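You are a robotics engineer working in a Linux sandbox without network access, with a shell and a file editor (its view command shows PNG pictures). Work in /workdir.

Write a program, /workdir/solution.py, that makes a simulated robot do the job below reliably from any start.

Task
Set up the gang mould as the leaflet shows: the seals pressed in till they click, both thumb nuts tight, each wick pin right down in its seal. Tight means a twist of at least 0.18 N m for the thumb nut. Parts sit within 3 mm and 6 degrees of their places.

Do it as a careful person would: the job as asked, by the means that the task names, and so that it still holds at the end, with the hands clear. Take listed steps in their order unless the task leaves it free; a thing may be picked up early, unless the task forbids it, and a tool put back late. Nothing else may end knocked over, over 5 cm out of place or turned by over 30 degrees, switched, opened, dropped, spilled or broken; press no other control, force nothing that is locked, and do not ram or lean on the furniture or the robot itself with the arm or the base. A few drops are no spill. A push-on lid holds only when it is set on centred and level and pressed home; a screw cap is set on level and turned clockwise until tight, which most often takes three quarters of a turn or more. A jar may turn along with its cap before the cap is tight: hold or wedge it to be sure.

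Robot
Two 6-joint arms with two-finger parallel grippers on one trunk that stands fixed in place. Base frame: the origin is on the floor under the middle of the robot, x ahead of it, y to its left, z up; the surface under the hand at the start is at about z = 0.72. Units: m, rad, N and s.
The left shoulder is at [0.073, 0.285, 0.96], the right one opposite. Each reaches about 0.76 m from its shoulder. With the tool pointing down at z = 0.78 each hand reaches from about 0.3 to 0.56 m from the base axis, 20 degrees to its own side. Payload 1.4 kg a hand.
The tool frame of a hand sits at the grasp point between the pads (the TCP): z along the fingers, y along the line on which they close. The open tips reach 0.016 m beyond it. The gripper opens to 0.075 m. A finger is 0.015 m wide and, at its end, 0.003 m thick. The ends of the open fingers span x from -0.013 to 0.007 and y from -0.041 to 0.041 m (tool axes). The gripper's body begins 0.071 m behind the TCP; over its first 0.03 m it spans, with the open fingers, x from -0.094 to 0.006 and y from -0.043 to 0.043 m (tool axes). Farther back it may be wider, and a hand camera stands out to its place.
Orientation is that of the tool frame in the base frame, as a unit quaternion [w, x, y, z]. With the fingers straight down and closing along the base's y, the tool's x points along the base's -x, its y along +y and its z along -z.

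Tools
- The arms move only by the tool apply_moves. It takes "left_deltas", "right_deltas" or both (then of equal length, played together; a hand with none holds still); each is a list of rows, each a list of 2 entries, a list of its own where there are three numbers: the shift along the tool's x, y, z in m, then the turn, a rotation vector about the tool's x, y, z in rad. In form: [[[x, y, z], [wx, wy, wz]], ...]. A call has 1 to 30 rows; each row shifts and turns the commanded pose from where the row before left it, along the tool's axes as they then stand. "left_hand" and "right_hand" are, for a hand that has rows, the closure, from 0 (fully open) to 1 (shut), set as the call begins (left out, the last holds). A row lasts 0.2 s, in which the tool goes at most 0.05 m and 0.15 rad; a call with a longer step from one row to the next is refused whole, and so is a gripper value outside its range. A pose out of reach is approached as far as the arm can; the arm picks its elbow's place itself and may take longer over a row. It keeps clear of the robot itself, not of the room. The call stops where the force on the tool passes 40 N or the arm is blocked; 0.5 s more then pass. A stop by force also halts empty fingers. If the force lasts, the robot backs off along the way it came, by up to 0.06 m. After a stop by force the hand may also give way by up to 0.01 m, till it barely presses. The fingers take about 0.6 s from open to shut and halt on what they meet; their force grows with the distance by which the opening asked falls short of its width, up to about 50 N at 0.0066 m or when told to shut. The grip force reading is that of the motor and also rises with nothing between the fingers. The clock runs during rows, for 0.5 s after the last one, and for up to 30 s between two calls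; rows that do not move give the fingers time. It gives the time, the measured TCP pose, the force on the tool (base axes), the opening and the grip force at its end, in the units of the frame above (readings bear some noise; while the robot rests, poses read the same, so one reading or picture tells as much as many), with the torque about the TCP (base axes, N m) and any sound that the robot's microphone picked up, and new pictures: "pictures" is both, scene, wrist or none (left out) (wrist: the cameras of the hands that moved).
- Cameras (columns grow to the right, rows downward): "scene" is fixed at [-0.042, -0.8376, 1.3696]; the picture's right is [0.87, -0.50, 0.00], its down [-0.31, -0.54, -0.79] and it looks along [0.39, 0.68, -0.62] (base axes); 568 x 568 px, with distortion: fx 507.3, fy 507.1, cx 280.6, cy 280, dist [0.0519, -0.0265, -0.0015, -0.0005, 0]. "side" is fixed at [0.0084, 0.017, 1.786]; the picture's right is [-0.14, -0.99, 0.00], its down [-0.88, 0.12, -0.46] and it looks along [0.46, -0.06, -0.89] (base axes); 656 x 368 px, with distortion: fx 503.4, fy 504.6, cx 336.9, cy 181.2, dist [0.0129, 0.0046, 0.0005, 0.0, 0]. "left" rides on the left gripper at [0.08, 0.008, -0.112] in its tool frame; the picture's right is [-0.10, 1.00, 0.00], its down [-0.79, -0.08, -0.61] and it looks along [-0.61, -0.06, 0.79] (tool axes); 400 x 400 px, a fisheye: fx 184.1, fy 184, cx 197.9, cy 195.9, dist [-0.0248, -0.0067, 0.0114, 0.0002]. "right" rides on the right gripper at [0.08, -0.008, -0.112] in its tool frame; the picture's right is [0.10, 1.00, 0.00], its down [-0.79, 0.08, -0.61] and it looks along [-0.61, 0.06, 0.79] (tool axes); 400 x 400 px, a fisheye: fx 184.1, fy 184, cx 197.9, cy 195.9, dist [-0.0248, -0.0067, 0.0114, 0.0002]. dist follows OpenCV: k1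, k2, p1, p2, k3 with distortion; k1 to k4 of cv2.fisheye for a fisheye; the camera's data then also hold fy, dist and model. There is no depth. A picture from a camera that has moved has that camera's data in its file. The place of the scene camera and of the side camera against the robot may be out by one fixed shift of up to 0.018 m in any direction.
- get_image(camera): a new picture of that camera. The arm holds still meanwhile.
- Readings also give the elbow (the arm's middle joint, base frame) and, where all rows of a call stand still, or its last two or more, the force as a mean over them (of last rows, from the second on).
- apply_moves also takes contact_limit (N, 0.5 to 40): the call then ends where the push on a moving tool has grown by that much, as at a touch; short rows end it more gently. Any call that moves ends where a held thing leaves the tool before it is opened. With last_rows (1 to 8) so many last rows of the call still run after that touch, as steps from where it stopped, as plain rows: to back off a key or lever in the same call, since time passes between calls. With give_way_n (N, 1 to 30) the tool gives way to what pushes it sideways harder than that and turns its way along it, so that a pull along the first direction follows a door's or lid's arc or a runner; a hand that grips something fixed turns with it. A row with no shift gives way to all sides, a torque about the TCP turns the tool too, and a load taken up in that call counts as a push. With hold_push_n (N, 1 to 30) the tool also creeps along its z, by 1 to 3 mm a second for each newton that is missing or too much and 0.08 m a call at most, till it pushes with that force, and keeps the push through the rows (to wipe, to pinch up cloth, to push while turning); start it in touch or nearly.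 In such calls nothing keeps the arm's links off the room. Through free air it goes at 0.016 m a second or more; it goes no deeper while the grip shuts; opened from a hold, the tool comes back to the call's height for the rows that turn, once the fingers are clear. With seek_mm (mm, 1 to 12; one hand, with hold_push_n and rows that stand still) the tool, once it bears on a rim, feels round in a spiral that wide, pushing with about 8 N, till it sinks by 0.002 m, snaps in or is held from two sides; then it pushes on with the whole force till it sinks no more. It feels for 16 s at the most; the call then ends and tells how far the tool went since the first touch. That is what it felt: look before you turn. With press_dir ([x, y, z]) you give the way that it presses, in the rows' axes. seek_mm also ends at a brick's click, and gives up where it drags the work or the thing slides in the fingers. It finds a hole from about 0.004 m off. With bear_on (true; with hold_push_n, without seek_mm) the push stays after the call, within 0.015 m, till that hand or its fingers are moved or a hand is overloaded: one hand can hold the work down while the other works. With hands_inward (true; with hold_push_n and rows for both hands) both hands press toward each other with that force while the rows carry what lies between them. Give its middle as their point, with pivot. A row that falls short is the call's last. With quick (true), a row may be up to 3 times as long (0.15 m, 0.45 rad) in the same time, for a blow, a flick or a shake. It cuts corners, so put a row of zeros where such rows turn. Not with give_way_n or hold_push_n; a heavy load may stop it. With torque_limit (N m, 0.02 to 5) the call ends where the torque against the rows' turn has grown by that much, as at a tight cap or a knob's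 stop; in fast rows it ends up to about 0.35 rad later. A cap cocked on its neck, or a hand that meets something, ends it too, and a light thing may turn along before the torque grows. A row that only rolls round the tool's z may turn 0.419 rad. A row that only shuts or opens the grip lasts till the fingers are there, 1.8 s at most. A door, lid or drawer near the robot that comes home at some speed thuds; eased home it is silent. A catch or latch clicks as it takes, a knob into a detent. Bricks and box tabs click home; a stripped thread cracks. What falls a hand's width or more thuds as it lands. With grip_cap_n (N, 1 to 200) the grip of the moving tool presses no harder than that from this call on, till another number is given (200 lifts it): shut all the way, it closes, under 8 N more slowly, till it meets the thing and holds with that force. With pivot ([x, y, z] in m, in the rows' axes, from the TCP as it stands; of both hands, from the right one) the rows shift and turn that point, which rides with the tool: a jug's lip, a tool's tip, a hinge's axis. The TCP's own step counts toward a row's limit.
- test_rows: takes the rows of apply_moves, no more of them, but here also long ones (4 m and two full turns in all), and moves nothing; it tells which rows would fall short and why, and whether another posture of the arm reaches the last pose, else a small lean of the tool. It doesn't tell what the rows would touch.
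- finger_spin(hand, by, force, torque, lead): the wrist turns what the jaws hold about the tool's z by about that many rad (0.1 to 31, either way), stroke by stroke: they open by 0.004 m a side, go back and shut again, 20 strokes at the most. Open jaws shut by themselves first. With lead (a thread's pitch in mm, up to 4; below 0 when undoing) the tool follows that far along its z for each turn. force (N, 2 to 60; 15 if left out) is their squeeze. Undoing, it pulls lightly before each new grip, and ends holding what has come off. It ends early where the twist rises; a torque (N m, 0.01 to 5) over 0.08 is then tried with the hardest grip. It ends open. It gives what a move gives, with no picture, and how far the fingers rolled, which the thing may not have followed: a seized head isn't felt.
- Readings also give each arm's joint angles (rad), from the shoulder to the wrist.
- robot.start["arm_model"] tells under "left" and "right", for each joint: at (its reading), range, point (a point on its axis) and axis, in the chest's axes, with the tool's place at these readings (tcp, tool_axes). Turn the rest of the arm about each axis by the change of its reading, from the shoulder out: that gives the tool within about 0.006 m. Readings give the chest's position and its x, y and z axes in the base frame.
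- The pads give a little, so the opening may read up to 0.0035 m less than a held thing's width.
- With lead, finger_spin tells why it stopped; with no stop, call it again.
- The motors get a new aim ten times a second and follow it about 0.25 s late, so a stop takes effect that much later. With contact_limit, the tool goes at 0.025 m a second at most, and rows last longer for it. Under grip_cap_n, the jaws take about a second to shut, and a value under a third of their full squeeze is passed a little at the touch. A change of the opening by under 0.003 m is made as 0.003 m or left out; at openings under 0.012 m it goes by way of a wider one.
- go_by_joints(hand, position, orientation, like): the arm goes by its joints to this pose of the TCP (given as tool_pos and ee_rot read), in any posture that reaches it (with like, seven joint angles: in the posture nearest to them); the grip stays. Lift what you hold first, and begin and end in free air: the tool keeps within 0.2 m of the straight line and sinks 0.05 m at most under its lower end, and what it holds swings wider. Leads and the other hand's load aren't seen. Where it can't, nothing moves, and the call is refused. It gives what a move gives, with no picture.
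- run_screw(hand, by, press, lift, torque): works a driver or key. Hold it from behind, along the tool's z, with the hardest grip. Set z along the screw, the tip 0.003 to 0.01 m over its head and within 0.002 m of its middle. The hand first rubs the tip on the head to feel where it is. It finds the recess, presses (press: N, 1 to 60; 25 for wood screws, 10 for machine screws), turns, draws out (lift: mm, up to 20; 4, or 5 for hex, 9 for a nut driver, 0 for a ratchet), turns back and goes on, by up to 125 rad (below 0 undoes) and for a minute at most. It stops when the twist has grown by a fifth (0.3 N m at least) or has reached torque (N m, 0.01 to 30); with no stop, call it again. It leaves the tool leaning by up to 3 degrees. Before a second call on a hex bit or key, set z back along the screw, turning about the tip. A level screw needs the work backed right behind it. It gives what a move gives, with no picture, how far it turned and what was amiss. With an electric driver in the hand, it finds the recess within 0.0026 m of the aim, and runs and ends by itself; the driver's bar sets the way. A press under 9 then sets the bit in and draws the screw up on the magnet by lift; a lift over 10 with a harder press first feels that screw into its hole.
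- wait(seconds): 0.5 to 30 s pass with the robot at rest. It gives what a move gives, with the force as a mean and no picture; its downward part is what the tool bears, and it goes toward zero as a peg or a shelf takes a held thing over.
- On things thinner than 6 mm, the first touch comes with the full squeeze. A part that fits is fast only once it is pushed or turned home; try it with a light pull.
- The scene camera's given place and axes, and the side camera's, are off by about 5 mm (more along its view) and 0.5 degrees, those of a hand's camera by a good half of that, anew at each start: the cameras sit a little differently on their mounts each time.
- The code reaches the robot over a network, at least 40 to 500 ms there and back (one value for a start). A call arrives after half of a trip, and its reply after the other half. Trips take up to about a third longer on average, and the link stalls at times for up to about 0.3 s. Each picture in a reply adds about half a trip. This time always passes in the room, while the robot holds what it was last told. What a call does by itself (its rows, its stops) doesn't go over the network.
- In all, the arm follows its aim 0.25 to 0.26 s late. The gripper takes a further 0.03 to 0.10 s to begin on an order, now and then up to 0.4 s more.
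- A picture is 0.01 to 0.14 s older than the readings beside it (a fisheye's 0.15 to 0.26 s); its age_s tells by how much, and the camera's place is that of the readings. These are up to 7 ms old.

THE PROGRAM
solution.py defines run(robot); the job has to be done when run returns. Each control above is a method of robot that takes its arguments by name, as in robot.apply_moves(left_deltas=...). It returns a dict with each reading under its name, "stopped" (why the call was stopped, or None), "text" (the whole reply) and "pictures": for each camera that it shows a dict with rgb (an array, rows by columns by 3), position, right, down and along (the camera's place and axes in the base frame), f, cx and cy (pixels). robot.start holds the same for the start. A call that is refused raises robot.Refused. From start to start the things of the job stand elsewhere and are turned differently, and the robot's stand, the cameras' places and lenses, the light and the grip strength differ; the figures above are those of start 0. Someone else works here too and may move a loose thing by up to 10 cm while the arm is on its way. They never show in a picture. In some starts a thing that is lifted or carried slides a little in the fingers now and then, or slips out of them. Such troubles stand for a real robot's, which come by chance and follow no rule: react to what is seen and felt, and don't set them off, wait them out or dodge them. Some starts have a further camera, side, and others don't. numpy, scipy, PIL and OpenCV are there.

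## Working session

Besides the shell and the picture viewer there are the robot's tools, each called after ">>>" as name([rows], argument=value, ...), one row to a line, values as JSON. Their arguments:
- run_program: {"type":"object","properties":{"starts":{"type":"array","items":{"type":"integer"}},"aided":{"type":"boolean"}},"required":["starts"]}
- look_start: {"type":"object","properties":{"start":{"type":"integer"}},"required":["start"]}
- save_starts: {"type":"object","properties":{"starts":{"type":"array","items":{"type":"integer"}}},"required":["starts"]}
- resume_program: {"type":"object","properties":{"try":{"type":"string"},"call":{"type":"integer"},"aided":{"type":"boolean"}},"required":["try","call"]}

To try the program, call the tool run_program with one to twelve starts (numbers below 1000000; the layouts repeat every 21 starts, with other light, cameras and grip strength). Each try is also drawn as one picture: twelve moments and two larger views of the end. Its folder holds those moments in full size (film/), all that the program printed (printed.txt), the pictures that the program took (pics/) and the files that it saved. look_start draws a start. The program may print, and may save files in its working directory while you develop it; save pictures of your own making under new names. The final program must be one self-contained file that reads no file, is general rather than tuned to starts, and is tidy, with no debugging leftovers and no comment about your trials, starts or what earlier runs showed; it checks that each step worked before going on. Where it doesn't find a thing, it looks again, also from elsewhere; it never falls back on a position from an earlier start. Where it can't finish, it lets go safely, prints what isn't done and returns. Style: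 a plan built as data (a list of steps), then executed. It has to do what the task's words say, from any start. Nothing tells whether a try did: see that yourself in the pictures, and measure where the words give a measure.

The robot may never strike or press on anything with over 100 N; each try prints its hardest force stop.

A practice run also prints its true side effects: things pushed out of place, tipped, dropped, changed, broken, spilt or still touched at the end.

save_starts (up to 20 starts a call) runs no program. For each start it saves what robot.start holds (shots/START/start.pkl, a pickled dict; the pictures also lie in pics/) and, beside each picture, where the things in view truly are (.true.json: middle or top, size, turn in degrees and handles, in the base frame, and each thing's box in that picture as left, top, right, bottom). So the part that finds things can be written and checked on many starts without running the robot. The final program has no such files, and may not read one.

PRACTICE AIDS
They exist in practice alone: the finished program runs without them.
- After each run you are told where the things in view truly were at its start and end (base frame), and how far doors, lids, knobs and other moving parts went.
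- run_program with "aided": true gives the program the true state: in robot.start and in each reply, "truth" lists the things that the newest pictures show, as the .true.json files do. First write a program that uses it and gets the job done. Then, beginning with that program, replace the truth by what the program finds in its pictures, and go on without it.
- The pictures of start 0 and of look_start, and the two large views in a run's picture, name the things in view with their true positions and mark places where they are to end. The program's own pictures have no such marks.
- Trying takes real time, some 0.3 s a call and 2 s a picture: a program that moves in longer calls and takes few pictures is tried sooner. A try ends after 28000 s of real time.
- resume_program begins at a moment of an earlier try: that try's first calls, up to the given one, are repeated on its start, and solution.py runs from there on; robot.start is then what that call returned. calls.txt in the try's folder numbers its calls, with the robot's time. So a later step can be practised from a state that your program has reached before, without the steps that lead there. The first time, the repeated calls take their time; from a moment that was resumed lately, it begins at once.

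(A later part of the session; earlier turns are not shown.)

```bash
cd /workdir && cat s/g_bench.py s/h_handling.py
```

```text
# ---------------------------------------------------------------- the bench and what stands on it


BACK_OFF = 0.04
HAND = Shape([block(0.1, 0.05, -0.25, 0.02)])
PITCHES = np.arange(-25, 66, 5) * DEG
YAWS = np.arange(-140, 141, 10) * DEG


def grips(height, yaws=(0,), places=(0,)):
    """Poses in the tool's frame of a part that is gripped at that height, for each lean of the hand."""
    return inv([shift([0, y, height]) @ leaning(yaw, pitch) @ shift(-TIP)
                for yaw, y, pitch in product(yaws, places, PITCHES)])


@dataclass(eq=False)
class Kind:
    """A kind of part: how it is found, gripped and seated."""
    name: str
    shape: Shape
    spot: tuple  # colour, height, and the radii of the spot and of its surround
    holds: np.ndarray
    width: float  # across the fingers
    squeeze: float
    seat: float  # height of its foot in the mould
    entry: float  # length of the straight way down into its seat
    exit: float = 0.012  # length of the straight way up from where it waits
    weight: float = 0.1
    yaws: tuple = tuple(YAWS)  # turns about its axis that leave it the same
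    squashes: tuple = (1.0,)  # shares of its width that may be left in the grip


@dataclass(eq=False)
class Part:
    kind: Kind
    pose: np.ndarray
    seated: bool = False

    @property
    def body(self):
        return self.kind.shape, self.pose


SEALS = Kind("seal", SEAL, (redness, 0.013, (0, 0.014), (0.024, 0.034)), grips(0.015), 0.031, 16, 0.012, 0.004,
             squashes=(1.0, 0.95, 0.9, 0.85))
TUBES = Kind("tube", TUBE, (darkness, 0.104, (0, 0.013), (0.018, 0.026)), grips(0.085), 0.038, 200, 0.02, 0.0105,
             weight=1.3)
PLATES = Kind("plate", PLATE, (), grips(0.002, (-90 * DEG, 90 * DEG), (-0.027, 0, 0.027)), 0.056, 200, 0.096, 0.0375,
              weight=2.7, yaws=(0.0,))
NUTS = Kind("nut", NUT, (brassiness, 0.015, (0.004, 0.013), (0.021, 0.03)), grips(0.012), 0.029, 25, 0.104, 0.0295,
            weight=0.7)
CAPS = Kind("cap", CAP, (greenness, 0.013, (0.01, 0.022), (0.03, 0.04)), grips(0.0075), 0.046, 20, 0.1165, 0.0075)
PINS = Kind("pin", PIN, (darkness, 0.141, (0, 0.006), (0.012, 0.02)), grips(0.1335), 0.012, 40, 0.015, 0.1205, 0.05)

PARK = (0.27, 0.36, 0.98, 0, 0)  # x, y, z, yaw and pitch (degrees) of the left hand; the right is its mirror image
LOOKOUTS = [(0.36, 0.32, 0.95, 0, -5), (0.48, 0.36, 0.96, 10, 20), (0.46, 0.26, 0.95, -45, 15),
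            (0.42, 0.10, 0.94, -80, 10), (0.38, -0.04, 0.94, -45, 18), (0.33, 0.04, 0.94, -25, -3),
            (0.47, 0.07, 0.94, -10, 22), (0.40, 0.14, 0.95, 25, 10)]


def posture(arm, x, y, z, yaw, pitch):
    s = np.sign(SHOULDER[arm.side][1])
    return inverse(arm.side, shift([x, s * y, z]) @ leaning(s * yaw * DEG, pitch * DEG))


class Bench:
    """Both arms, and where everything is as far as the pictures tell."""

    def __init__(self, robot):
        self.robot = robot
        self.arms = [Arm(robot, side) for side in SHOULDER]
        self.base = self.leaflet = self.rack = self.rest = None
        self.parts = []

    def survey(self):
        """Calibrates both arms and finds everything on the table."""
        views = {}
        for arm in self.arms:
            arm.anchor(posture(arm, *PARK))
        for arm in self.arms:
            views[arm] = []
            for lookout in LOOKOUTS:
                arm.glide([posture(arm, *lookout)])
                views[arm].append(arm.snap())
            arm.glide([posture(arm, *PARK)])
            arm.calibrate_mount(views[arm])
        everything = sum(views.values(), [])
        self.rest = find_plate(everything)
        for rough, arm in product((True, False), self.arms):
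            calibrate(arm, views[arm], [(PLATE, self.rest)], rough)
        self.base = find_base(everything, self.rest)
        for arm in self.arms:
            calibrate(arm, views[arm], [(PLATE, self.rest), (BASE, self.base)], False)
        self.leaflet = find_leaflet(everything, self.base)
        self.rack = find_rack(self.spots(everything, PINS))
        self.parts = [Part(PLATES, self.rest)]
        for y in RACK_HOLES:
            pose = self.rack @ shift([0, y, 0.004])
            match = fit(everything, [(RACKED_PIN, pose)], spread(0.003, 1e-5, 1e-5, 1e-5), (3, 2, 1.5, 1))
            self.parts.append(Part(PINS, match.pose))
        self.find_loose(everything)

    def find_loose(self, views):
        """Finds anew the round parts that stand on the table."""
        held = [arm.part for arm in self.arms]
        for kind, count in ((TUBES, 4), (SEALS, 4), (CAPS, 4), (NUTS, 2)):
            self.parts = [part for part in self.parts if part.kind is not kind or part.seated or part in held]
            missing = count - sum(part.kind is kind for part in self.parts)
            if not missing:
                continue
            found = []
            for xy in best_spots(self.spots(views, kind), missing + 2, 0.15):
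                match = fit(views, [(kind.shape, standing(*xy))], spread(0.003, 1e-5, 1e-5, 1e-5), (3, 2, 1.5, 1),
                            blockers=[part.body for part in self.parts])
                note('  found', kind.name, mm(xy), mm(place_of(match.pose)[:2]), match.count, f2(match.support))  #D
                taken = [(BASE, self.base)] + [part.body for part in self.parts + found if part not in held]
                if match.support > 0.3 and clearance(match.pose, np.array([[0, 0, 0.01, 0]]), taken) > 0.008:
                    found.append(Part(kind, match.pose))
            self.parts += found[:missing]

    def look_again(self):
        """Finds the loose parts once more, with every hand that is free."""
        views = []
        for arm in self.arms:
            if not arm.part:
                self.park(self.other(arm))
                arm.open_to(FULL_OPENING)
                for lookout in LOOKOUTS:
                    self.travel(arm, arm.tool(posture(arm, *lookout)))
                    views.append(self.look(arm))
        self.find_loose(views)

    def spots(self, views, kind):
        colour, height, inner, outer = kind.spot
        scores = spot_map(views, colour, TABLE + height, inner, outer).astype(np.float32)
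        local = carry(inv(self.base), np.concatenate([GRID, 0 * GRID[..., :1]], -1))
        return scores * ((abs(local[..., 0] - 0.035) < 0.29) & (abs(local[..., 1] - 0.02) < 0.6))

    def other(self, arm):
        return next(a for a in self.arms if a is not arm)

    def fixtures(self):
        return [(BASE, self.base), (LEAFLET, self.leaflet), (RACK, self.rack), (REST, self.rest)]

    def obstacles(self, but=None):
        return self.fixtures() + [part.body for part in self.parts if part is not but]

    def loose(self, kind):
        return [part for part in self.parts if part.kind is kind and not part.seated]

    def seat(self, kind, y):
        return self.base @ shift([0, y, kind.seat])

    def seated_at(self, seat):
        return next((part for part in self.parts if part.seated and norm(place_of(part.pose - seat)) < 0.005), None)

    def landmarks(self):
        return [(BASE, self.base)] + [part.body for part in self.parts
                                      if part.pose is self.rest or part.seated and part.kind in (PLATES, TUBES, CAPS)]

    def look(self, arm):
        """A picture whose camera pose is pinned to the mould, if enough of the mould shows."""
        view = arm.snap()
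        view.mask_hand(arm.mount)
        view.pose = arm.camera()
        if arm.part:
            arm.part.pose = arm.tool() @ arm.hold
        before = view.pose  #D
        match = sight(view, self.landmarks(), (0.002, 0.006), (3, 2, 1.5, 1, 1), [part.body for part in self.parts])
        note('   look', len(LOG) - 1, match and (match.count, f2(match.support), mm(carry(view.pose @ inv(before), place_of(arm.tool())) - place_of(arm.tool()))))  #D
        if match:
            arm.sightings.append((view.q, view.pose, match.covariance))
            arm.calibrate()
            arm.nearby = np.eye(4)
            arm.nearby = view.pose @ inv(arm.camera())
        keep_view((len(LOG) - 1, {**view.__dict__, 'rgb': cv2.imencode('.png', view.rgb)[1], 'clear': cv2.imencode('.png', view.clear)[1]}, arm.mount, [(p.kind.name, p.pose) for p in self.parts], self.base))  #D
        return view

    def travel(self, arm, tool):
        """Takes the hand, and what it holds, by a free way to a pose."""
        step = six_of(inv(arm.tool()) @ tool)
        if norm(step[:3]) > 0.1 or norm(step[3:]) > 0.3:
            arm.nearby = np.eye(4)
        if arm.room(arm.joints_for(tool)) < -0.07:
            raise Trouble(f"the {arm.side} hand cannot reach")
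        balls = hand_balls(max(arm.opening, FULL_OPENING * (1 - arm.closure)))
        if arm.part:
            balls = np.vstack([balls, load_balls(arm.part.kind.shape, arm.hold)])
        things = self.obstacles(arm.part) + [(HAND, self.other(arm).tool())]
        arm.glide(find_way(arm, arm.joints_for(tool), balls, things))

    def park(self, arm):
        arm.nearby = np.eye(4)
        if abs(arm.aim - posture(arm, *PARK)).max() > 0.1:
            self.travel(arm, arm.tool(posture(arm, *PARK)))

    def rate(self, arm, holds, poses, rise, opening, things):
        """The cost of having a part at each of the poses, for each way of holding it; infinite if impossible."""
        tools = poses[None] @ inv(holds)[:, None]
        stops = np.stack([tools, shift(rise / 2 * Z) @ tools, shift(rise * Z) @ tools, tools @ shift(-BACK_OFF * Z)], 2)
        q = arm.joints_for(stops)
        room = arm.room(q).min(-1)
        costs = np.full(room.shape, np.inf)
        able = room > 0.02
        if able.any():
            balls = hand_balls(opening)
            fingers, bulk = (clearance(stops[able], b, things).min(-1) for b in np.split(balls, [-17]))
            pitch = np.arccos(-tools[able][:, 2, 2])
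            costs[able] = np.where((fingers > 0) & (bulk > 0), 0, np.inf) + (
                np.exp(-fingers / 0.003) + 2 * np.exp(-bulk / 0.006) + 2 * np.exp(-room[able] / 0.08)
                + 1.5 * pitch ** 2 + 0.08 * q[able][:, 0, 5] ** 2)
        return costs


# ---------------------------------------------------------------- taking and placing

HOVER = 0.006
NUDGES = [MM * max(k - 1, 0) ** 0.5 * 0.7 * np.array([np.cos(2.4 * k), np.sin(2.4 * k), 0]) for k in range(16)]


@dataclass
class Move:
    """One way to carry a part: by which arm, in which hold, turned how at the start, and to which pose."""
    cost: float
    arm: Arm
    part: Part
    hold: np.ndarray
    yaw: float
    goal: np.ndarray
    final: bool


class Handler(Bench):
    """Takes parts up and brings them to their places."""

    def taking(self, arm, kind, pose, things):
        """The cost of taking a standing part up, or of setting it down, for each hold and turn."""
        return self.rate(arm, kind.holds, pose @ turn(2, kind.yaws), kind.exit, kind.width + 0.016, things)

    def best_move(self, parts, goals):
        """The best way to bring one of the parts to one of the goals: (pose, costs by arm, further cost, final)."""
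        kind, moves = parts[0].kind, []
        for arm, part in product(self.arms, parts):
            first = self.taking(arm, kind, part.pose, self.obstacles(part))
            for pose, costs, further, final in goals:
                total = first.min(1) + costs[arm].min(1)
                k = total.argmin()
                moves.append(Move(total[k] + further, arm, part, kind.holds[k], kind.yaws[first[k].argmin()],
                                  pose @ turn(2, kind.yaws[costs[arm][k].argmin()]), final))
        return min(moves, key=lambda move: move.cost)

    def stopovers(self, kind, seating):
        """Goals on the table from which a hand can bring a part on to its seat."""
        goals = []
        for spot in self.free_spots():
            costs = {arm: self.taking(arm, kind, spot, self.obstacles() + [(MOULD, self.base)]) for arm in self.arms}
            onward = min((costs[arm].min(1) + seating[arm].min(1)).min() for arm in self.arms)
            goals.append((spot, costs, onward + 0.5, False))
        return goals

    def seating(self, kind, seat):
        return {arm: self.rate(arm, kind.holds, seat @ turn(2, kind.yaws), kind.entry + 4 * HOVER, kind.width + 0.008,
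                               self.obstacles()) for arm in self.arms}

    def choose(self, kind, seat):
        """The best move that brings a part of this kind to the seat, or to where the other hand can take it."""
        if not self.loose(kind):
            raise Trouble(f"no {kind.name} is in sight")
        seating = self.seating(kind, seat)
        goals = [(seat, seating, 0, True)]
        move = self.best_move(self.loose(kind), goals)
        if move.cost > 2.2 and kind not in (PLATES, PINS):
            move = self.best_move(self.loose(kind), goals + self.stopovers(kind, seating))
        if move.cost == np.inf:
            raise OutOfReach(f"no hand can bring a {kind.name} to its place")
        return move

    def bring_out(self):
        """Moves the parts that the growing mould would hide from the hands to free places."""
        def cost(part, things):
            return min(self.taking(arm, part.kind, part.pose, things).min() for arm in self.arms)

        lasting = self.fixtures() + [pin.body for pin in self.loose(PINS)]
        for part in self.loose(TUBES) + self.loose(NUTS) + self.loose(CAPS):
            later = cost(part, lasting + [(MOULD, self.base)])
            if later > 1.2 and later > cost(part, lasting) + 0.4:
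                move = self.best_move([part], self.stopovers(part.kind, self.seating(part.kind, self.seat(part.kind, 0))))
                note('out', part.kind.name, f2([later, move.cost]), mm(place_of(part.pose)), mm(place_of(move.goal)))  #D
                if move.cost < np.inf:
                    self.pick(move.arm, part, move.hold, move.yaw)
                    self.set_down(move.arm, move.goal)

    def free_spots(self):
        """A few places on the table, within both hands' reach, with nothing near them."""
        cells = np.array(list(product(np.arange(0.28, 0.47, 0.015), np.arange(-0.3, 0.3, 0.015), [TABLE])))
        gaps = np.min([shape.distance(carry(inv(pose), cells + 0.01 * Z)) for shape, pose in self.obstacles()], 0)
        scores = np.minimum(gaps, 0.07) - 0.1 * abs(cells[:, 1]) - 0.1 * abs(cells[:, 0] - 0.36)
        scores[(gaps < 0.04) | (cells[:, 0] < self.base[0, 3] - 0.22)] = -1
        spots = []
        while len(spots) < 5 and scores.max() > -1:
            spots.append(cells[scores.argmax()])
            scores[norm(cells - spots[-1]) < 0.06] = -1
        return [shift(spot) for spot in spots]

    def others(self, part):
        return [(RACK, self.rack)] * (part.kind is not PINS) + [other.body for other in self.parts if other is not part]

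    def locate(self, part, view):
        """Measures a standing part in a close view."""
        slack = spread(0.004, 0.003 if part.kind is PINS else 0.001, 1e-5, 0.01 if part.kind is PLATES else 1e-5)
        shape = RACKED_PIN if part.kind is PINS else part.kind.shape
        match = fit([view], [(shape, part.pose)], slack, (6, 4, 3, 2, 1.5, 1), blockers=self.others(part))
        if part.kind is PINS:
            pull_to_rod_end(view, match, match.pose, PIN_ROOT)
        note('   locate', part.kind.name, match.count, f2(match.support), mm(place_of(match.pose) - place_of(part.pose)))  #D
        if match.support < 0.45:
            raise Trouble(f"the {part.kind.name} is not where it was")
        part.pose = match.pose

    def measure_hold(self, arm, with_point=False):
        """Measures how the part lies between the fingers. A pin's lean shows only with its point over bare table."""
        view, part = self.look(arm), arm.part
        frame = arm.tool() @ shift(TIP)
        slack = np.diag(np.square([0.0015, 0.0005, 0.0015, 0.008, 0.025, 0.008]))
        if part.kind is PINS:
            slack = np.diag(np.square([0.0004, 0.0005, 0.0004, 0.008, 1e-4, 0.008]))
            slack[:3, :3] += np.outer(arm.hold[:3, 2], arm.hold[:3, 2]) * 0.002 ** 2
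        matches = [fit([view], [(part.kind.shape, arm.tool() @ np.diag([1, share, 1, 1]) @ arm.hold)], slack,
                       (4, 3, 2, 1.5, 1), frame, self.others(part)) for share in part.kind.squashes]
        match = max(matches, key=lambda match: match.support)
        note('   hold', match.count, f2([m.support for m in matches]), mm(six_of(inv(frame) @ match.pose)), mm(arm.opening))  #D
        if match.support < 0.4:
            raise Trouble(f"the {part.kind.name} is not seen in the hand")
        match.covariance[4, 4] += 0.03 ** 2
        if with_point and not pull_to_rod_end(view, match, match.pose @ shift(-TIP) @ arm.hold, PIN_POINT):
            return None
        arm.hold = shift(TIP) @ inv(frame) @ match.pose @ shift(-TIP) @ arm.hold
        part.pose = arm.tool() @ arm.hold
        return view

    def pick(self, arm, part, hold, yaw):
        """Takes a part up; returns the pose that it had."""
        kind = part.kind

        def grasp():
            return part.pose @ turn(2, yaw) @ inv(hold)

        self.park(self.other(arm))
        arm.open_to(kind.width + 0.02)
        self.travel(arm, grasp() @ shift(-BACK_OFF * Z))
        for _ in range(2):
            self.locate(part, self.look(arm))
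            arm.slide(grasp())
        arm.settle(grasp())
        arm.grip(kind.squeeze)
        note('   gripped', mm(arm.opening), arm.reading[arm.side + '_grasp_force'])  #D
        if abs(arm.opening - kind.width) > 0.006:
            raise Trouble(f"the fingers missed the {kind.name}")
        arm.part, arm.hold = part, hold @ shift(six_of(inv(arm.tool() @ hold) @ part.pose @ turn(2, yaw))[:3])
        arm.hold[1, 3], arm.weight = hold[1, 3], kind.weight
        taken = part.pose @ turn(2, yaw)
        arm.slide(shift(kind.exit * Z) @ arm.tool())
        self.measure_hold(arm)
        return taken

    def hover(self, arm, mouth):
        """Brings the held part over the mouth of its seat, and takes a picture there."""
        self.travel(arm, shift(4 * HOVER * Z) @ mouth @ inv(arm.hold))
        arm.trails = []
        arm.come_down(shift(2 * HOVER * Z) @ mouth @ inv(arm.hold))
        return self.measure_hold(arm)

    def peck(self, arm, mouth, depth, tolerance=1.2 * MM):
        """Comes down over a mouth till the held part is true to it, then goes that far below it."""
        for _ in range(4):
            arm.come_down(shift(HOVER * Z) @ mouth @ inv(arm.hold))
            miss = carry(arm.tool(), place_of(arm.hold)) - place_of(mouth)
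            note('   over', mm(miss), mm(six_of(inv(mouth) @ arm.tool() @ arm.hold)[3:]))  #D
            if norm(miss[:2]) < tolerance:
                break
        arm.go_on_down(shift(-depth * Z) @ mouth @ inv(arm.hold))

    def height(self, arm, pose):
        """How far the held part's foot is above a pose."""
        note('   at', mm(carry(arm.tool(), place_of(arm.hold)) - place_of(pose)), mm((arm.tool() @ arm.hold)[:2, 2]), arm.reading[arm.side + '_wrist_force'], mm(arm.opening))  #D
        return (arm.tool() @ arm.hold)[2, 3] - pose[2, 3]

    def enter(self, arm, mouth, bite):
        """Gets the held part's foot that far into the mouth of its seat, trying ever farther from the middle."""
        self.hover(arm, mouth)
        for number, nudge in enumerate(NUDGES, 1):
            self.peck(arm, shift(nudge) @ mouth, 0.004)
            sunk = shift(nudge + (self.height(arm, mouth) - 0.002) * Z) @ mouth
            arm.wiggle(arm.joints_for(sunk @ inv(arm.hold)), place_of(arm.hold), 2.2, 1.2)
            if self.height(arm, mouth) < -bite:
                return
            if number % 3 == 0:
                arm.come_down(shift(2 * HOVER * Z) @ mouth @ inv(arm.hold))
                self.measure_hold(arm)
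        raise Trouble(f"the {arm.part.kind.name} does not go into its place")

    def let_go(self, arm):
        """Opens the fingers as wide as the things nearby allow, and backs the hand off."""
        part, arm.weight = arm.part, 0.0
        arm.glide([arm.q])
        part.pose = arm.tool() @ arm.hold
        way = arm.tool() @ shift(np.linspace(0, -BACK_OFF, 5)[:, None] * Z)
        margins = np.arange(0.02, 0.004, -0.003)
        gaps = [clearance(way, hand_balls(part.kind.width + margin)[:-17], self.obstacles(part)).min() for margin in margins]
        margin = margins[(np.minimum(gaps, margins / 2) + 0.1 * margins).argmax()]
        note('   let go', mm(margin), mm(gaps))  #D
        arm.open_to(part.kind.width + margin)
        arm.part = None
        arm.send([STILL] * 2)
        arm.slide(way[-1])

    def set_down(self, arm, goal):
        """Stands the held part on the table."""
        part = arm.part
        self.travel(arm, shift(0.012 * Z) @ goal @ inv(arm.hold))
        self.measure_hold(arm)
        arm.slide(goal @ inv(arm.hold), 0.04)
        arm.press(arm.joints_for(goal @ inv(arm.hold)), place_of(arm.hold), 1.5)
        self.let_go(arm)
        part.pose = standing(*place_of(part.pose)[:2])

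    def fetch(self, kind, seat):
        """Gets a part of this kind into a hand that can seat it; returns that arm and the pose to give the part."""
        for arm in self.arms:
            if arm.part and arm.part.kind is kind:
                poses = seat @ turn(2, kind.yaws)
                costs = self.rate(arm, arm.hold[None], poses, kind.entry + HOVER, kind.width + 0.005, self.obstacles(arm.part))
                return arm, poses[costs.argmin()]
        for _ in range(3):
            move = self.choose(kind, seat)
            note('move', kind.name, move.arm.side, f2([move.cost, np.arccos(-move.hold[2, 2]) / DEG, move.yaw / DEG, yaw_of(move.goal) / DEG]), mm(place_of(move.part.pose)), move.final or mm(place_of(move.goal)))  #D
            self.pick(move.arm, move.part, move.hold, move.yaw)
            if move.final:
                return move.arm, move.goal
            self.set_down(move.arm, move.goal)
        raise Trouble(f"no hand can bring a {kind.name} to its place")
```

```bash
cd /workdir && cat s/b_shapes.py s/c_vision.py
```

```text
# ---------------------------------------------------------------- shapes of the parts and of the hand

PLAIN = np.zeros(3)  # an edge with any change of colour; the others name the colour that lies inside it
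BLUISH = np.array([-1, 0, 1]) / np.sqrt(2)
REDDISH = np.array([1, -2, 0]) / np.sqrt(5)
GREENISH = np.array([-1, 1, 0]) / np.sqrt(2)
BRASSY = np.array([0, 0, -1])
DARK = -np.ones(3) / np.sqrt(3)
ANY, FAR, NEAR = 0, -1, 1  # an edge counts from all sides, or only on the side away from or toward the camera


def edge_rows(points, tangents, outwards, tint, side):
    columns = [points, tangents, outwards, tint, [side]]
    return np.hstack([np.broadcast_to(c, (len(points), np.shape(c)[-1])) for c in columns])


def rim(radius, z, tint, side=ANY, y=0.0, count=32):
    """A level circle; with a negative radius it is the rim of a hole."""
    angles = (np.arange(count) + 0.5) * 2 * np.pi / count
    out = np.stack([np.cos(angles), np.sin(angles), 0 * angles], 1)
    return edge_rows([0, y, z] + abs(radius) * out, np.cross(Z, out), np.sign(radius) * out, tint, side)


def stroke(a, b, outward, tint, side=ANY, step=0.005):
    a, b = np.array(a, float), np.array(b, float)
    count = max(2, round(norm(b - a) / step))
    points = a + (np.arange(count)[:, None] + 0.5) / count * (b - a)
    return edge_rows(points, (b - a) / norm(b - a), outward, tint, side)


def border(hx, hy, z, tint, side=ANY, corner=0.006):
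    """A level rectangle without its corners."""
    return np.vstack([stroke([s * hx, corner - hy, z], [s * hx, hy - corner, z], s * X, tint, side) for s in (-1, 1)]
                     + [stroke([corner - hx, s * hy, z], [hx - corner, s * hy, z], s * Y, tint, side, 0.003)
                        for s in (-1, 1)])


def drum(radius, z0, z1, y=0.0):
    return [0, y, 0, 0, radius, z0, z1]


def block(hx, hy, z0, z1, x=0.0, y=0.0):
    return [x, y, hx, hy, 0, z0, z1]


class Shape:
    """A rigid thing in its own frame, whose origin is the middle of its foot.

    `solids` (drums and blocks) give its bulk. `edges` and `flanks` (radius, z0, z1, y, tint of a round wall)
    give what a camera sees of it.
    """

    def __init__(self, solids, edges=(), flanks=()):
        self.solids = np.array(solids, float).reshape(-1, 7)
        self.edges = np.vstack([np.zeros((0, 13)), *edges])
        self.flanks = list(flanks)

    def distance(self, points):
        """Signed distance of points from the bulk."""
        p, s = points[..., None, :], self.solids
        dx, dy = abs(p[..., 0] - s[:, 0]) - s[:, 2], abs(p[..., 1] - s[:, 1]) - s[:, 3]
        out = np.hypot(np.maximum(dx, 0), np.maximum(dy, 0)) + np.minimum(np.maximum(dx, dy), 0) - s[:, 4]
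        up = np.maximum(s[:, 5] - p[..., 2], p[..., 2] - s[:, 6])
        return (np.hypot(np.maximum(out, 0), np.maximum(up, 0)) + np.minimum(np.maximum(out, up), 0)).min(-1)

    def hides(self, eye, points, margin=0.0):
        """Which of the points lie behind the bulk."""
        s, ray = self.solids, (points - eye)[:, None] + 1e-9
        reach = s[:, 2:4] + s[:, 4:5]
        low, high = np.c_[s[:, :2] - reach, s[:, 5]] - margin, np.c_[s[:, :2] + reach, s[:, 6]] + margin
        a, b = (low - eye) / ray, (high - eye) / ray
        first, last = np.maximum(np.minimum(a, b).max(-1), 0), np.minimum(np.maximum(a, b).min(-1), 1)
        axis, flat = s[:, :2] - eye[:2], ray[..., :2]
        nearest = np.clip((axis * flat).sum(-1) / (flat ** 2).sum(-1), first, last)
        return ((first < last) & ((s[:, 4] == 0) | (norm(nearest[..., None] * flat - axis) < s[:, 4] + margin))).any(1)

    def outline(self, eye):
        """The edges that can be seen from a point."""
        facing = ((eye - self.edges[:, :3]) * self.edges[:, 6:9]).sum(1)
        rows = [self.edges[facing * self.edges[:, 12] >= 0]]
        for radius, z0, z1, y, tint in self.flanks:
            dx, dy = eye[0], eye[1] - y
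            if np.hypot(dx, dy) > 1.2 * radius:
                for angle in np.arctan2(dy, dx) + np.array([-1, 1]) * np.arccos(radius / np.hypot(dx, dy)):
                    out = np.array([np.cos(angle), np.sin(angle), 0])
                    rows.append(stroke([0, y, z0] + radius * out, [0, y, z1] + radius * out, out, tint, step=0.003))
        rows = np.vstack(rows)
        return rows[~self.hides(eye, rows[:, :3], -0.3 * MM)]


POCKETS = (np.arange(4) - 1.5) * 0.054
POSTS = np.array([-0.14, 0.14])
BASE_TOP, POST_TOP, STUD_TOP = 0.016, 0.0965, 0.1335
PLATE_REST = TABLE + 0.012

BASE = Shape([block(0.04, 0.16, 0, BASE_TOP)] + [drum(0.01, 0, POST_TOP, y) for y in POSTS]
             + [drum(0.004, POST_TOP, STUD_TOP, y) for y in POSTS],
             [border(0.0402, 0.1599, BASE_TOP, BLUISH)]
             + [rim(-0.0199, BASE_TOP, PLAIN, y=y, count=24) for y in POCKETS])
PLATE = Shape([block(0.028, 0.158, 0, 0.008)],
              [border(0.0278, 0.1578, 0.008, BLUISH, FAR)]
              + [rim(-0.0195, 0.008, BLUISH, FAR, y, 24) for y in POCKETS]
              + [rim(-0.0041, 0.008, BLUISH, FAR, y, 8) for y in POSTS])
SEAL = Shape([drum(0.019, 0, 0.007), drum(0.0156, 0.007, 0.015), drum(0.013, 0.015, 0.0166)],
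             [rim(0.019, 0, REDDISH, NEAR), rim(0.019, 0.007, REDDISH, FAR), rim(0.0141, 0.0166, REDDISH, FAR),
              rim(0.0156, 0.00704, PLAIN, NEAR)],
             [(0.019, 0, 0.007, 0, REDDISH), (0.0156, 0.009, 0.015, 0, REDDISH)])
TUBE = Shape([drum(0.019, 0, 0.102), drum(0.0228, 0.073, 0.076), drum(0.017, 0.102, 0.104)],
             [rim(-0.0157, 0.104, -DARK), rim(0.019, 0.102, PLAIN, NEAR), rim(0.02275, 0.076, PLAIN),
              rim(0.019, 0.0761, PLAIN, NEAR), rim(0.019, 0, PLAIN, NEAR)],
             [(0.019, 0.078, 0.101, 0, PLAIN), (0.019, 0.002, 0.07, 0, PLAIN)])
HUB_TOP = 0.019
CAP = Shape([drum(0.023, 0, 0.0156), drum(0.0065, 0.0156, HUB_TOP)],
            [rim(0.023, 0, GREENISH, NEAR), rim(0.023, 0.0156, GREENISH, FAR), rim(-0.0195, 0.0156, PLAIN)],
            [(0.023, 0, 0.0156, 0, GREENISH)])
NUT = Shape([drum(0.0146, 0.0075, 0.0204), drum(0.0081, 0, 0.0075)],
            [rim(0.0146, 0.0075, BRASSY, NEAR), rim(0.0146, 0.0204, PLAIN), rim(-0.004, 0.0204, -DARK, count=12),
             rim(0.0081, 0, PLAIN, NEAR, count=16)],
            [(0.0146, 0.0075, 0.0204, 0, BRASSY), (0.0081, 0, 0.0075, 0, PLAIN)])
PIN = Shape([drum(0.0064, 0.129, 0.1457), drum(0.0015, 0, 0.129)],
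            [rim(0.0064, 0.129, DARK, NEAR, count=12), rim(0.0064, 0.1457, DARK, FAR, count=12)],
            [(0.0064, 0.129, 0.1457, 0, DARK), (0.0017, 0.008, 0.126, 0, DARK)])
RACKED_PIN = Shape(PIN.solids, [PIN.edges], [PIN.flanks[0], (0.0017, 0.045, 0.126, 0, DARK)])
PIN_POINT, PIN_ROOT = 0.0015, 0.0385  # where the rod is last seen when it hangs free, and when it stands in the rack
RACK = Shape([block(0.014, 0.09, 0, 0.04)])
MOULD = Shape([block(0.028, 0.158, 0, 0.125), block(0.023, 0.104, 0, 0.136)])
REST = Shape([block(0.036, 0.004, -0.012, 0, y=y) for y in (-0.117, 0.117)] + [block(0.005, 0.117, -0.012, -0.008)])
TRUNK = Shape([block(0.16, 0.42, 0.76, 0.86)])
RACK_HOLES = (np.arange(4) - 1.5) * 0.046
LEAFLET_LEAN = turn(1, 30 * DEG)
LEAFLET = Shape([block(0.1, 0.214, 0, 0.297, x=0.1)],
                [stroke(-0.2126 * Y, 0.2126 * Y, -Z, BLUISH, step=0.01)]
                + [stroke(s * 0.2126 * Y, s * 0.2126 * Y + 0.09 * Z, s * Y, BLUISH) for s in (-1, 1)])

# A finger from its tip to its root: z, thickness and front edge, in the tool frame.
FINGER = MM * np.array([[16, 2.4, -4], [14, 2.6, -5.5], [7, 3.9, -11.5], [0, 5.1, -17.2], [-7, 6.2, -22.1],
                        [-14, 7.7, -26.5], [-22, 11, -31.6], [-34, 15.9, -39.5], [-46, 20.8, -66], [-56, 24, -92],
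                        [-71, 24, -94]])
TIP = np.array([0.003, 0, 0.012])  # the middle of the finger tips' round ends, in the tool frame
FINGER_BACK = 0.0064
CAMERA_MOUNT = {
    side: np.array([[0.0976 * s, -0.78694, -0.60926, 0.0801], [0.99522, 0.0773 * s, 0.05965 * s, y],
                    [0, -0.61217, 0.79072, z], [0, 0, 0, 1]])
    for side, s, y, z in (("left", -1, 0.0086, -0.1117), ("right", 1, -0.0069, -0.112))}


def finger_shape(opening):
    """The dark outline of both fingers as the hand's own camera sees it."""
    edges = []
    for s in (-1, 1):
        outer = [[FINGER_BACK - 0.0087 * z, s * (opening / 2 + thick), z] for z, thick, _ in FINGER[1:9]]
        inner = [[x * MM, s * opening / 2, z * MM]
                 for x, z in ((-6.84, 12), (-14.32, 4), (-21.47, -6), (-28.93, -18), (-38.14, -32))]
        for line, outward in ((outer, s * Y), (inner, -s * Y)):
            edges += [stroke(a, b, outward, DARK, step=0.0025) for a, b in zip(line, line[1:])]
    return Shape([], edges)


def hand_pieces(opening):
    """Corner points of convex pieces that make up the hand."""
    pieces = [np.array(list(product((-0.094, 0.012), (-0.05, 0.05), (-0.069, -0.101)))),
              np.array(list(product((-0.075, -0.012), (-0.033, 0.033), (-0.101, -0.22))))]
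    for s, upper in product((-1, 1), range(1, len(FINGER))):
        pieces.append(np.array([[x, s * (opening / 2 + y), z] for z, thick, front in FINGER[upper - 1:upper + 1]
                                for x in (front, FINGER_BACK) for y in (0, thick)]))
    return pieces


def hand_balls(opening):
    """Balls (x, y, z, radius) that fill the hand, with some margin on all but the fingers."""
    balls = [[x, s * (opening / 2 + thick / 2), z - 0.001, thick / 2] for s in (-1, 1) for z, thick, front in FINGER[1:-1]
             for x in np.linspace(front + thick / 2, FINGER_BACK - thick / 2, 4)]
    balls += [[x, y, -0.086, 0.022] for x in (-0.079, -0.044, -0.008) for y in (-0.033, 0, 0.033)]
    balls += [[-0.044, 0, z, 0.038] for z in (-0.125, -0.165, -0.205, -0.24)] + [[-0.09, 0, -0.175, 0.04]]
    balls += [[0.015, 0, -0.12, 0.02], [0.05, 0, -0.125, 0.02], [0.088, 0, -0.118, 0.027]]
    return np.array(balls)


# ---------------------------------------------------------------- pictures


class View:
    """A picture of a hand camera, with the arm's joints at that moment and the camera's pose."""

    def __init__(self, picture, side, q, opening):
        self.rgb = np.asarray(picture["rgb"], np.uint8)
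        self.focal = np.array([picture["f"], picture["fy"]])
        self.centre = np.array([picture["cx"], picture["cy"]])
        self.bend = np.r_[np.array(picture["dist"])[::-1], 1]
        self.side, self.q, self.opening = side, q, opening
        self.pose = forward(side, q) @ CAMERA_MOUNT[side]
        self.clear = np.zeros(self.rgb.shape[:2], np.uint8)
        half = len(self.clear) // 2
        cv2.circle(self.clear, (half, half), half - 6, 1, -1)

    def mask_hand(self, mount):
        """Marks the pixels that the hand itself covers."""
        hand = np.zeros_like(self.clear)
        for corners in hand_pieces(self.opening):
            mix = np.linspace(0, 1, 5)[:, None, None, None]
            points = (mix * corners[:, None] + (1 - mix) * corners).reshape(-1, 3)
            pixels = self.lens(carry(inv(mount), points))
            cv2.fillConvexPoly(hand, cv2.convexHull(np.round(pixels).astype(np.int32)), 1)
        self.clear[cv2.dilate(hand, np.ones((5, 5), np.uint8)) > 0] = 0

    def lens(self, points):
        off_axis = np.hypot(points[..., 0], points[..., 1]) + 1e-12
        angle = np.minimum(np.arctan2(off_axis, points[..., 2]), 1.7)
        scale = angle * np.polyval(self.bend, angle ** 2) / off_axis
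        return points[..., :2] * scale[..., None] * self.focal + self.centre

    def project(self, points):
        return self.lens((points - self.eye) @ self.pose[:3, :3])

    @property
    def eye(self):
        return place_of(self.pose)

    def shows(self, pixels):
        column, row = np.moveaxis(np.clip(np.round(pixels).astype(int), 0, len(self.clear) - 1), -1, 0)
        return self.clear[row, column] > 0

    def sample(self, pixels):
        """Colours at a two-dimensional array of pixel positions."""
        return cv2.remap(self.rgb.astype(np.float32), pixels.astype(np.float32), None, cv2.INTER_CUBIC,
                         borderMode=cv2.BORDER_REPLICATE)


@dataclass
class Match:
    """A fitted pose, its covariance, the number of edge points in view and the share of them that fit."""
    pose: np.ndarray
    covariance: np.ndarray
    count: int
    support: float


def edge_offsets(view, pixels, normals, tints, scale):
    """How far along its normal each edge point finds its edge in the picture, and how strong that edge is."""
    steps = np.arange(-max(4, 2.5 * scale), max(4, 2.5 * scale) + 0.1, 0.5)
    across = pixels[:, None] + steps[:, None] * normals[:, None]
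    along = (normals[:, ::-1] * [-1, 1])[:, None]
    colours = sum(view.sample(across + k * along) for k in (-1, 0, 1)) / 3
    slope = -2 * gaussian_filter1d(colours, 1.2, axis=1, order=1)
    response = np.where(tints.any(1)[:, None], np.einsum("nsc,nc->ns", slope, tints), norm(slope))
    before, here, after = response[:, :-2], response[:, 1:-1], response[:, 2:]
    peaks = np.where((here > before) & (here >= after) & (here > 2), here, 0)
    best = np.arange(len(peaks)), np.argmax(np.sqrt(peaks) * np.exp(-(steps[1:-1] / scale) ** 2 / 2), 1)
    curve = np.minimum(before[best] - 2 * here[best] + after[best], -1e-6)
    offsets = steps[1:-1][best[1]] + 0.25 * (before[best] - after[best]) / curve
    return np.where(peaks[best] > 0, offsets, 9.0), peaks[best]


def visible_edges(view, shape, pose, blockers):
    """Points, tangents, outward directions and tints of the edges that a view should show."""
    rows = shape.outline(carry(inv(pose), view.eye))
    points = carry(pose, rows[:, :3])
    keep = view.shows(view.project(points))
    for other, where in blockers:
        back = inv(where)
        keep &= ~other.hides(carry(back, view.eye), carry(back, points), 1.5 * MM)
    return points[keep], rows[keep, 3:6] @ pose[:3, :3].T, rows[keep, 6:9] @ pose[:3, :3].T, rows[keep, 9:12]


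def fit(views, things, covariance, scales, frame=None, blockers=()):
    """Moves (shape, pose) pairs as one body till their edges lie on those of the views.

    The covariance tells how far they may move, in `frame` (by default that of the first). `scales` are
    the widths in pixels of the successive searches. Returns where that frame went.
    """
    frame = things[0][1] if frame is None else frame
    stiffness, six = inv(covariance), np.zeros(6)
    for scale in scales:
        moved = frame @ rigid(six)
        slopes, offsets, strengths = [np.zeros((0, 6))], [np.zeros(0)], [np.zeros(0)]
        for view, (shape, pose) in product(views, things):
            others = [blocker for blocker in blockers if blocker[1] is not pose]
            points, tangents, outwards, tints = visible_edges(view, shape, moved @ inv(frame) @ pose, others)
            if not len(points):
                continue
            pixels = view.project(points)
            flow = np.stack([view.project(points + 1e-5 * axis) - pixels for axis in (X, Y, Z)], -1) / 1e-5
            normals = np.einsum("nij,nj->ni", flow, tangents)[:, ::-1] * [-1, 1]
            normals *= (np.sign(np.einsum("ni,nij,nj->n", normals, flow, outwards)) / (norm(normals) + 1e-9))[:, None]
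            offset, strength = edge_offsets(view, pixels, normals, tints, scale)
            pull = np.einsum("ni,nij->nj", normals, flow) @ frame[:3, :3]
            slopes.append(np.hstack([pull, np.cross((points - place_of(moved)) @ frame[:3, :3], pull)]))
            offsets.append(offset)
            strengths.append(strength)
        slopes, offsets, strengths = map(np.concatenate, (slopes, offsets, strengths))
        step = np.zeros(6)
        for _ in range(5):
            misfit = (offsets - slopes @ step) / (0.5 * scale)
            weighted = slopes.T * strengths / (strengths + 6) / (1 + misfit ** 2) ** 2 / (0.5 * scale) ** 2
            step = np.linalg.solve(weighted @ slopes + stiffness, weighted @ offsets - stiffness @ six)
        six = six + step
    fitting = (strengths > 3) & (abs(offsets - slopes @ step) < 0.7)
    return Match(frame @ rigid(six), inv(weighted @ slopes + stiffness), len(fitting),
                 fitting.sum() / max(len(fitting), 1))


def contrast(views, shape, poses, reach=3 * MM, most=120):
    """For each trial pose, how well the shape's tinted edges show in the views, from -1 to 1."""
    total, count = np.zeros(len(poses)), np.full(len(poses), 10.0)
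    for view in views:
        rows = shape.outline(carry(inv(poses[len(poses) // 2]), view.eye))
        rows = rows[rows[:, 9:12].any(1)]
        rows = rows[::len(rows) // most + 1]
        inside, outside = (view.project(carry(poses, rows[:, :3] + s * reach * rows[:, 6:9])) for s in (-1, 1))
        seen = view.shows(inside) & view.shows(outside)
        total += (np.tanh(((view.sample(inside) - view.sample(outside)) * rows[:, 9:12]).sum(-1) / 20) * seen).sum(1)
        count += seen.sum(1)
    return total / count


def rod_end(view, pose, guess):
    """The height on a pin at which the dark line of its rod ends in the picture; None if that is not plain to see."""
    heights = guess + np.arange(32, -26, -0.5) * MM
    across = np.cross(pose[:3, 2], place_of(pose) - view.eye)
    offsets = np.array([-4.5, -3.5, -0.6, 0.6, 3.5, 4.5])[:, None] * MM * across / norm(across)
    pixels = view.project(carry(pose, heights[:, None] * Z)[:, None] + offsets)
    left, middle, right = np.log(np.maximum(view.sample(pixels), 0).sum(-1) + 30).reshape(-1, 3, 2).mean(-1).T
    ridge = np.minimum(left, right) - middle
    ends = np.arange(24, len(heights) - 16)
    above = np.array([ridge[end - 20:end].mean() for end in ends])
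    below = np.array([abs(ridge[end:end + 16]).mean() for end in ends])
    best = (np.minimum(above, 0.15 + 0.2 * above) - below).argmax()
    around = slice(ends[best] - 8, ends[best] + 10)
    note('   rod', mm(heights[ends[best]] - guess), f2([above[best], below[best], np.ptp([left[around], right[around]])]))  #D
    if above[best] < 0.08 or below[best] > min(0.1, 0.4 * above[best]) or np.ptp([left[around], right[around]]) > 0.6:
        return None
    half = np.cumsum(ridge[around] - above[best] / 2).argmax()
    return heights[around][half]


def pull_to_rod_end(view, match, pose, expected):
    """Corrects the match of a pin at `pose` so that its rod ends at the expected height; tells whether it could."""
    seen = rod_end(view, pose, expected)
    if seen is None:
        return False
    end, axis = carry(pose, expected * Z), pose[:3, 2]
    ray = (end - view.eye) / norm(end - view.eye)
    normal = axis - (axis @ ray) * ray
    slope = (np.array([normal, np.cross(end - place_of(match.pose), normal)]) @ match.pose[:3, :3]).ravel()
    gain = match.covariance @ slope / (slope @ match.covariance @ slope + (0.4 * MM * norm(normal)) ** 2)
    match.pose = match.pose @ rigid(gain * (normal @ axis) * (seen - expected))
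    return True
```

```bash
cd /workdir && cat x/exp_nut.py; for s in 2 31 3 28; do echo "=== $s"; grep -v '^   !' runs/020_start$s/notes.txt | tail -22 | cut -c1-200; done
```

```text
def wrench(self, arm, nut, tools, force, limit, degrees=48, step=4):
    q = arm.joints_for(nut.pose @ turn(2, -np.arange(0, degrees + 1, step) * DEG) @ inv(nut.pose) @ tools[0])
    arm.grip(force); arm.send([STILL] * 2)
    m0, w0 = arm.reading[arm.side + "_moment"], arm.opening
    try:
        if limit: arm.play(arm.pressing(q[1:], TIP, -Z), torque_limit=limit); how = 'ran'
        else:
            how = []
            for k in q[1:]:
                arm.play([arm.pressing(k, TIP, -Z)]); how.append((arm.reading[arm.side + "_moment"][2], round(1000 * (k - arm.q)[5]), mm(arm.opening)))
    except Trouble as t: how = str(t)
    reached = norm(q - arm.q).argmin()
    note('  wrench', force, limit, how, 'at', reached * step, m0, arm.reading[arm.side + "_moment"], mm([w0, arm.opening]), arm.reading[arm.side + "_grasp_force"])
    arm.open_to(NUT_GAP)
    arm.play([arm.aim] * 3 + list(q[reached::-3]) + [q[0]], quick=True)

def tighten(self, nut):
    arm, tools = self.widest_stroke(nut)
    self.park(self.other(arm))
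    arm.open_to(NUT_GAP)
    self.travel(arm, tools[0] @ shift(-BACK_OFF * Z))
    for _ in range(2):
        self.look(arm)
        arm.slide(tools[0])
    long = arm.joints_for(tools)
    friction = self.twist(arm, long, 0)
    for k in range(300 // len(tools)):
        moment = self.twist(arm, long, 15) - friction
        if k == 3:
            wrench(self, arm, nut, tools, 30, 0.15); wrench(self, arm, nut, tools, 200, 0.25)
        if not moment < 0.11: break
    wrench(self, arm, nut, tools, 30, 0.2)
    wrench(self, arm, nut, tools, 30, 0.25)
    wrench(self, arm, nut, tools, 200, 0.25)
    wrench(self, arm, nut, tools, 200, 0.3)
    wrench(self, arm, nut, tools, 30, 0, 24, 3)
    wrench(self, arm, nut, tools, 200, 0, 30, 3)
    arm.slide(arm.tool() @ shift(-BACK_OFF * Z))
    return arm
Job.tighten = tighten
ATTEMPTS = 1
START = int(os.getcwd().split('start')[-1])
if START in (9, 10, 28, 22): PLAN[1:] = PLAN[10:13]
else: PLAN[1:] = PLAN[2:4] + PLAN[6:8] + [PLAN[10], PLAN[16], PLAN[15], PLAN[20]]
run = wrapped(run)
=== 2
  found seal [526.0, 248.0] [529.7, 250.4] 747 0.67
  found seal [334.0, 282.0] [334.8, 283.9] 593 0.5
  found seal [426.0, 310.0] [428.2, 311.4] 643 0.55
  found cap [516.0, -404.0] [518.6, -406.9] 613 0.67
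  found cap [372.0, -366.0] [372.0, -365.7] 687 0.67
  found cap [372.0, -188.0] [372.4, -189.2] 882 0.68
  found cap [318.0, -40.0] [317.0, -39.1] 870 0.72
  found nut [542.0, -202.0] [544.7, -203.1] 935 0.78
  found nut [406.0, -300.0] [407.3, -300.7] 716 0.72
  found nut [522.0, -412.0] [520.5, -406.2] 272 0.53
== ck 36 t 58.5 survey
move seal right [1.06, 15.0, -50.0, 128.04] [323.9, 197.9, 720.0] True
   look 38 None
   locate seal 72 0.62 [-0.4, 3.5, 1.2]
   look 40 None
   locate seal 72 0.6 [0.2, -0.2, 1.2]
   settle 3 [-0.4, 0.3, 0.1]
   gripped 33.8 11.5
   look 47 None
   hold 59 [0.25, 0.14, 0.2, 0.18] [1.2, 0.0, 0.2, -0.0, 3.7, -0.0] 33.8
TROUBLE 47 press seal 1 in till it clicks the seal is not seen in the hand
real 113 sim 95.7 calls 48 cpu 13
=== 31
  found cap [438.0, -512.0] [440.9, -516.5] 441 0.78
  found cap [460.0, -308.0] [460.7, -309.9] 749 0.72
  found cap [458.0, -396.0] [459.9, -397.9] 625 0.72
  found cap [348.0, -100.0] [348.4, -99.7] 635 0.75
  found nut [548.0, -404.0] [549.3, -404.6] 596 0.81
  found nut [542.0, -310.0] [544.9, -312.0] 688 0.89
  found nut [444.0, -522.0] [442.6, -516.3] 204 0.54
  found nut [464.0, -404.0] [461.9, -399.6] 274 0.44
== ck 36 t 65.7 survey
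move seal right [1.09, 15.0, -60.0, 119.94] [400.8, 121.6, 720.0] True
   look 38 None
   locate seal 71 0.51 [0.2, 3.2, 0.5]
   look 40 None
   locate seal 72 0.53 [0.1, -0.1, 0.8]
   settle 1 [-0.2, 0.2, 0.4]
   gripped 34.6 11.2
   look 45 None
   hold 61 [0.5, 0.54, 0.37, 0.28] [-0.8, 0.0, -1.7, 0.0, -7.3, 0.1] 34.6
   look 49 (148, 0.78, [-4.6, -0.7, -3.1])
   hold 52 [0.29, 0.19, 0.13, 0.21] [0.6, -0.1, 0.1, -0.5, 10.6, -0.1] 33.4
TROUBLE 49 press seal 1 in till it clicks the seal is not seen in the hand
real 127 sim 111.9 calls 50 cpu 14
=== 3
   at [-1.8, -0.4, -1.3] [2.4, 1.3] [-7.6, 5.6, 3.5] 29.1
   at [-1.4, -0.3, -1.0] [3.6, -0.6] [9.2, -4.5, 1.7] 29.5
   over [-2.3, 0.4, 3.1] [4.2, -2.0, 2.6]
   over [-0.5, 0.2, 6.7] [0.9, 0.3, 0.3]
   at [-0.6, 0.3, -1.1] [3.6, -0.6] [-2.1, 1.7, 1.8] 29.5
   at [0.3, 0.7, -1.4] [0.9, 4.4] [9.9, -5.0, 2.4] 29.5
   over [-0.7, 0.6, 4.2] [5.5, -0.4, 2.4]
   at [1.8, 0.2, -0.8] [-0.7, 3.3] [-6.7, 3.3, 2.4] 29.5
   at [1.2, 1.1, -4.3] [-4.2, -6.2] [-3.8, 2.0, 1.2] 29.5
   press 18 0.6 79.4 154.7 [-0.19, 0.48, 1.0]
   at [1.0, 0.3, -4.7] [-10.3, -12.0] [-0.5, 2.2, 15.9] 29.5
   press 22 0.8 86.7 141.9 [-0.19, 0.48, 1.0]
   at [0.8, -0.1, -5.8] [-10.2, -12.3] [4.2, 2.6, 18.8] 29.5
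   let go 20.0 [5.0, 5.0, 5.0, 5.0, 5.0, 5.1]
   look 63 (240, 0.92, [-1.7, -0.3, -0.1])
  seen seal 72 0.68 [0.5, -0.3, 0.6, -32.8, -4.7, 0.0]
== ck 63 t 113.6 press_seal
move seal left [0.36, 15.0, 0.0, -30.08] [377.0, 275.0, 720.0] True
   look 65 (294, 0.96, [0.8, -1.4, 0.8])
   locate seal 62 0.08 [-0.9, -1.3, -0.0]
TROUBLE 65 press seal 2 in till it clicks the seal is not where it was
real 168 sim 121.8 calls 66 cpu 15
=== 28
   gripped 55.6 57.8
   look 44 (159, 1.0, [-0.6, 1.3, -0.9])
   hold 99 [1.0] [0.7, 0.0, 0.4, -0.3, -1.5, 0.9] 55.6
   look 46 (142, 0.99, [-1.3, 1.1, 0.5])
   hold 101 [1.0] [-0.0, 0.1, 0.5, 0.4, 2.7, -0.3] 55.6
   look 49 None
   hold 101 [0.98] [0.1, -0.0, -0.1, -0.1, 0.9, -0.0] 55.6
   over [0.1, -0.0, 6.1] [-2.7, 2.1, -5.3]
   at [0.5, 1.0, -4.5] [0.9, 1.2] [-6.2, -4.0, -2.5] 55.6
   at [-0.8, 0.5, -12.2] [12.2, -2.4] [-2.7, -1.2, -3.0] 55.6
   at [-0.4, 0.7, 14.7] [12.2, -2.4] [-1.2, 0.5, -2.7] 55.6
   at [-0.4, 0.4, 5.7] [9.3, -2.2] [-1.9, -0.5, -2.9] 55.6
   at [0.8, 0.2, -0.3] [2.2, -3.2] [0.9, 0.9, -0.6] 55.6
   let go 20.0 [50.0, 50.0, 50.0, 50.0, 50.0, 50.0]
   look 62 None
  seen plate 149 0.97 [0.8, 0.5, 0.1, -2.3, 4.9, 0.0]
== ck 62 t 129.8 lay_plate
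move nut right [0.23, 0.0, -80.0, -2.11] [397.5, -324.6, 720.0] True
   look 64 (98, 0.98, [-1.2, -0.6, 0.3])
   locate nut 66 0.3 [-1.9, -0.4, -0.1]
TROUBLE 64 screw thumb nut 1 tight the nut is not where it was
real 165 sim 142.8 calls 65 cpu 13
```

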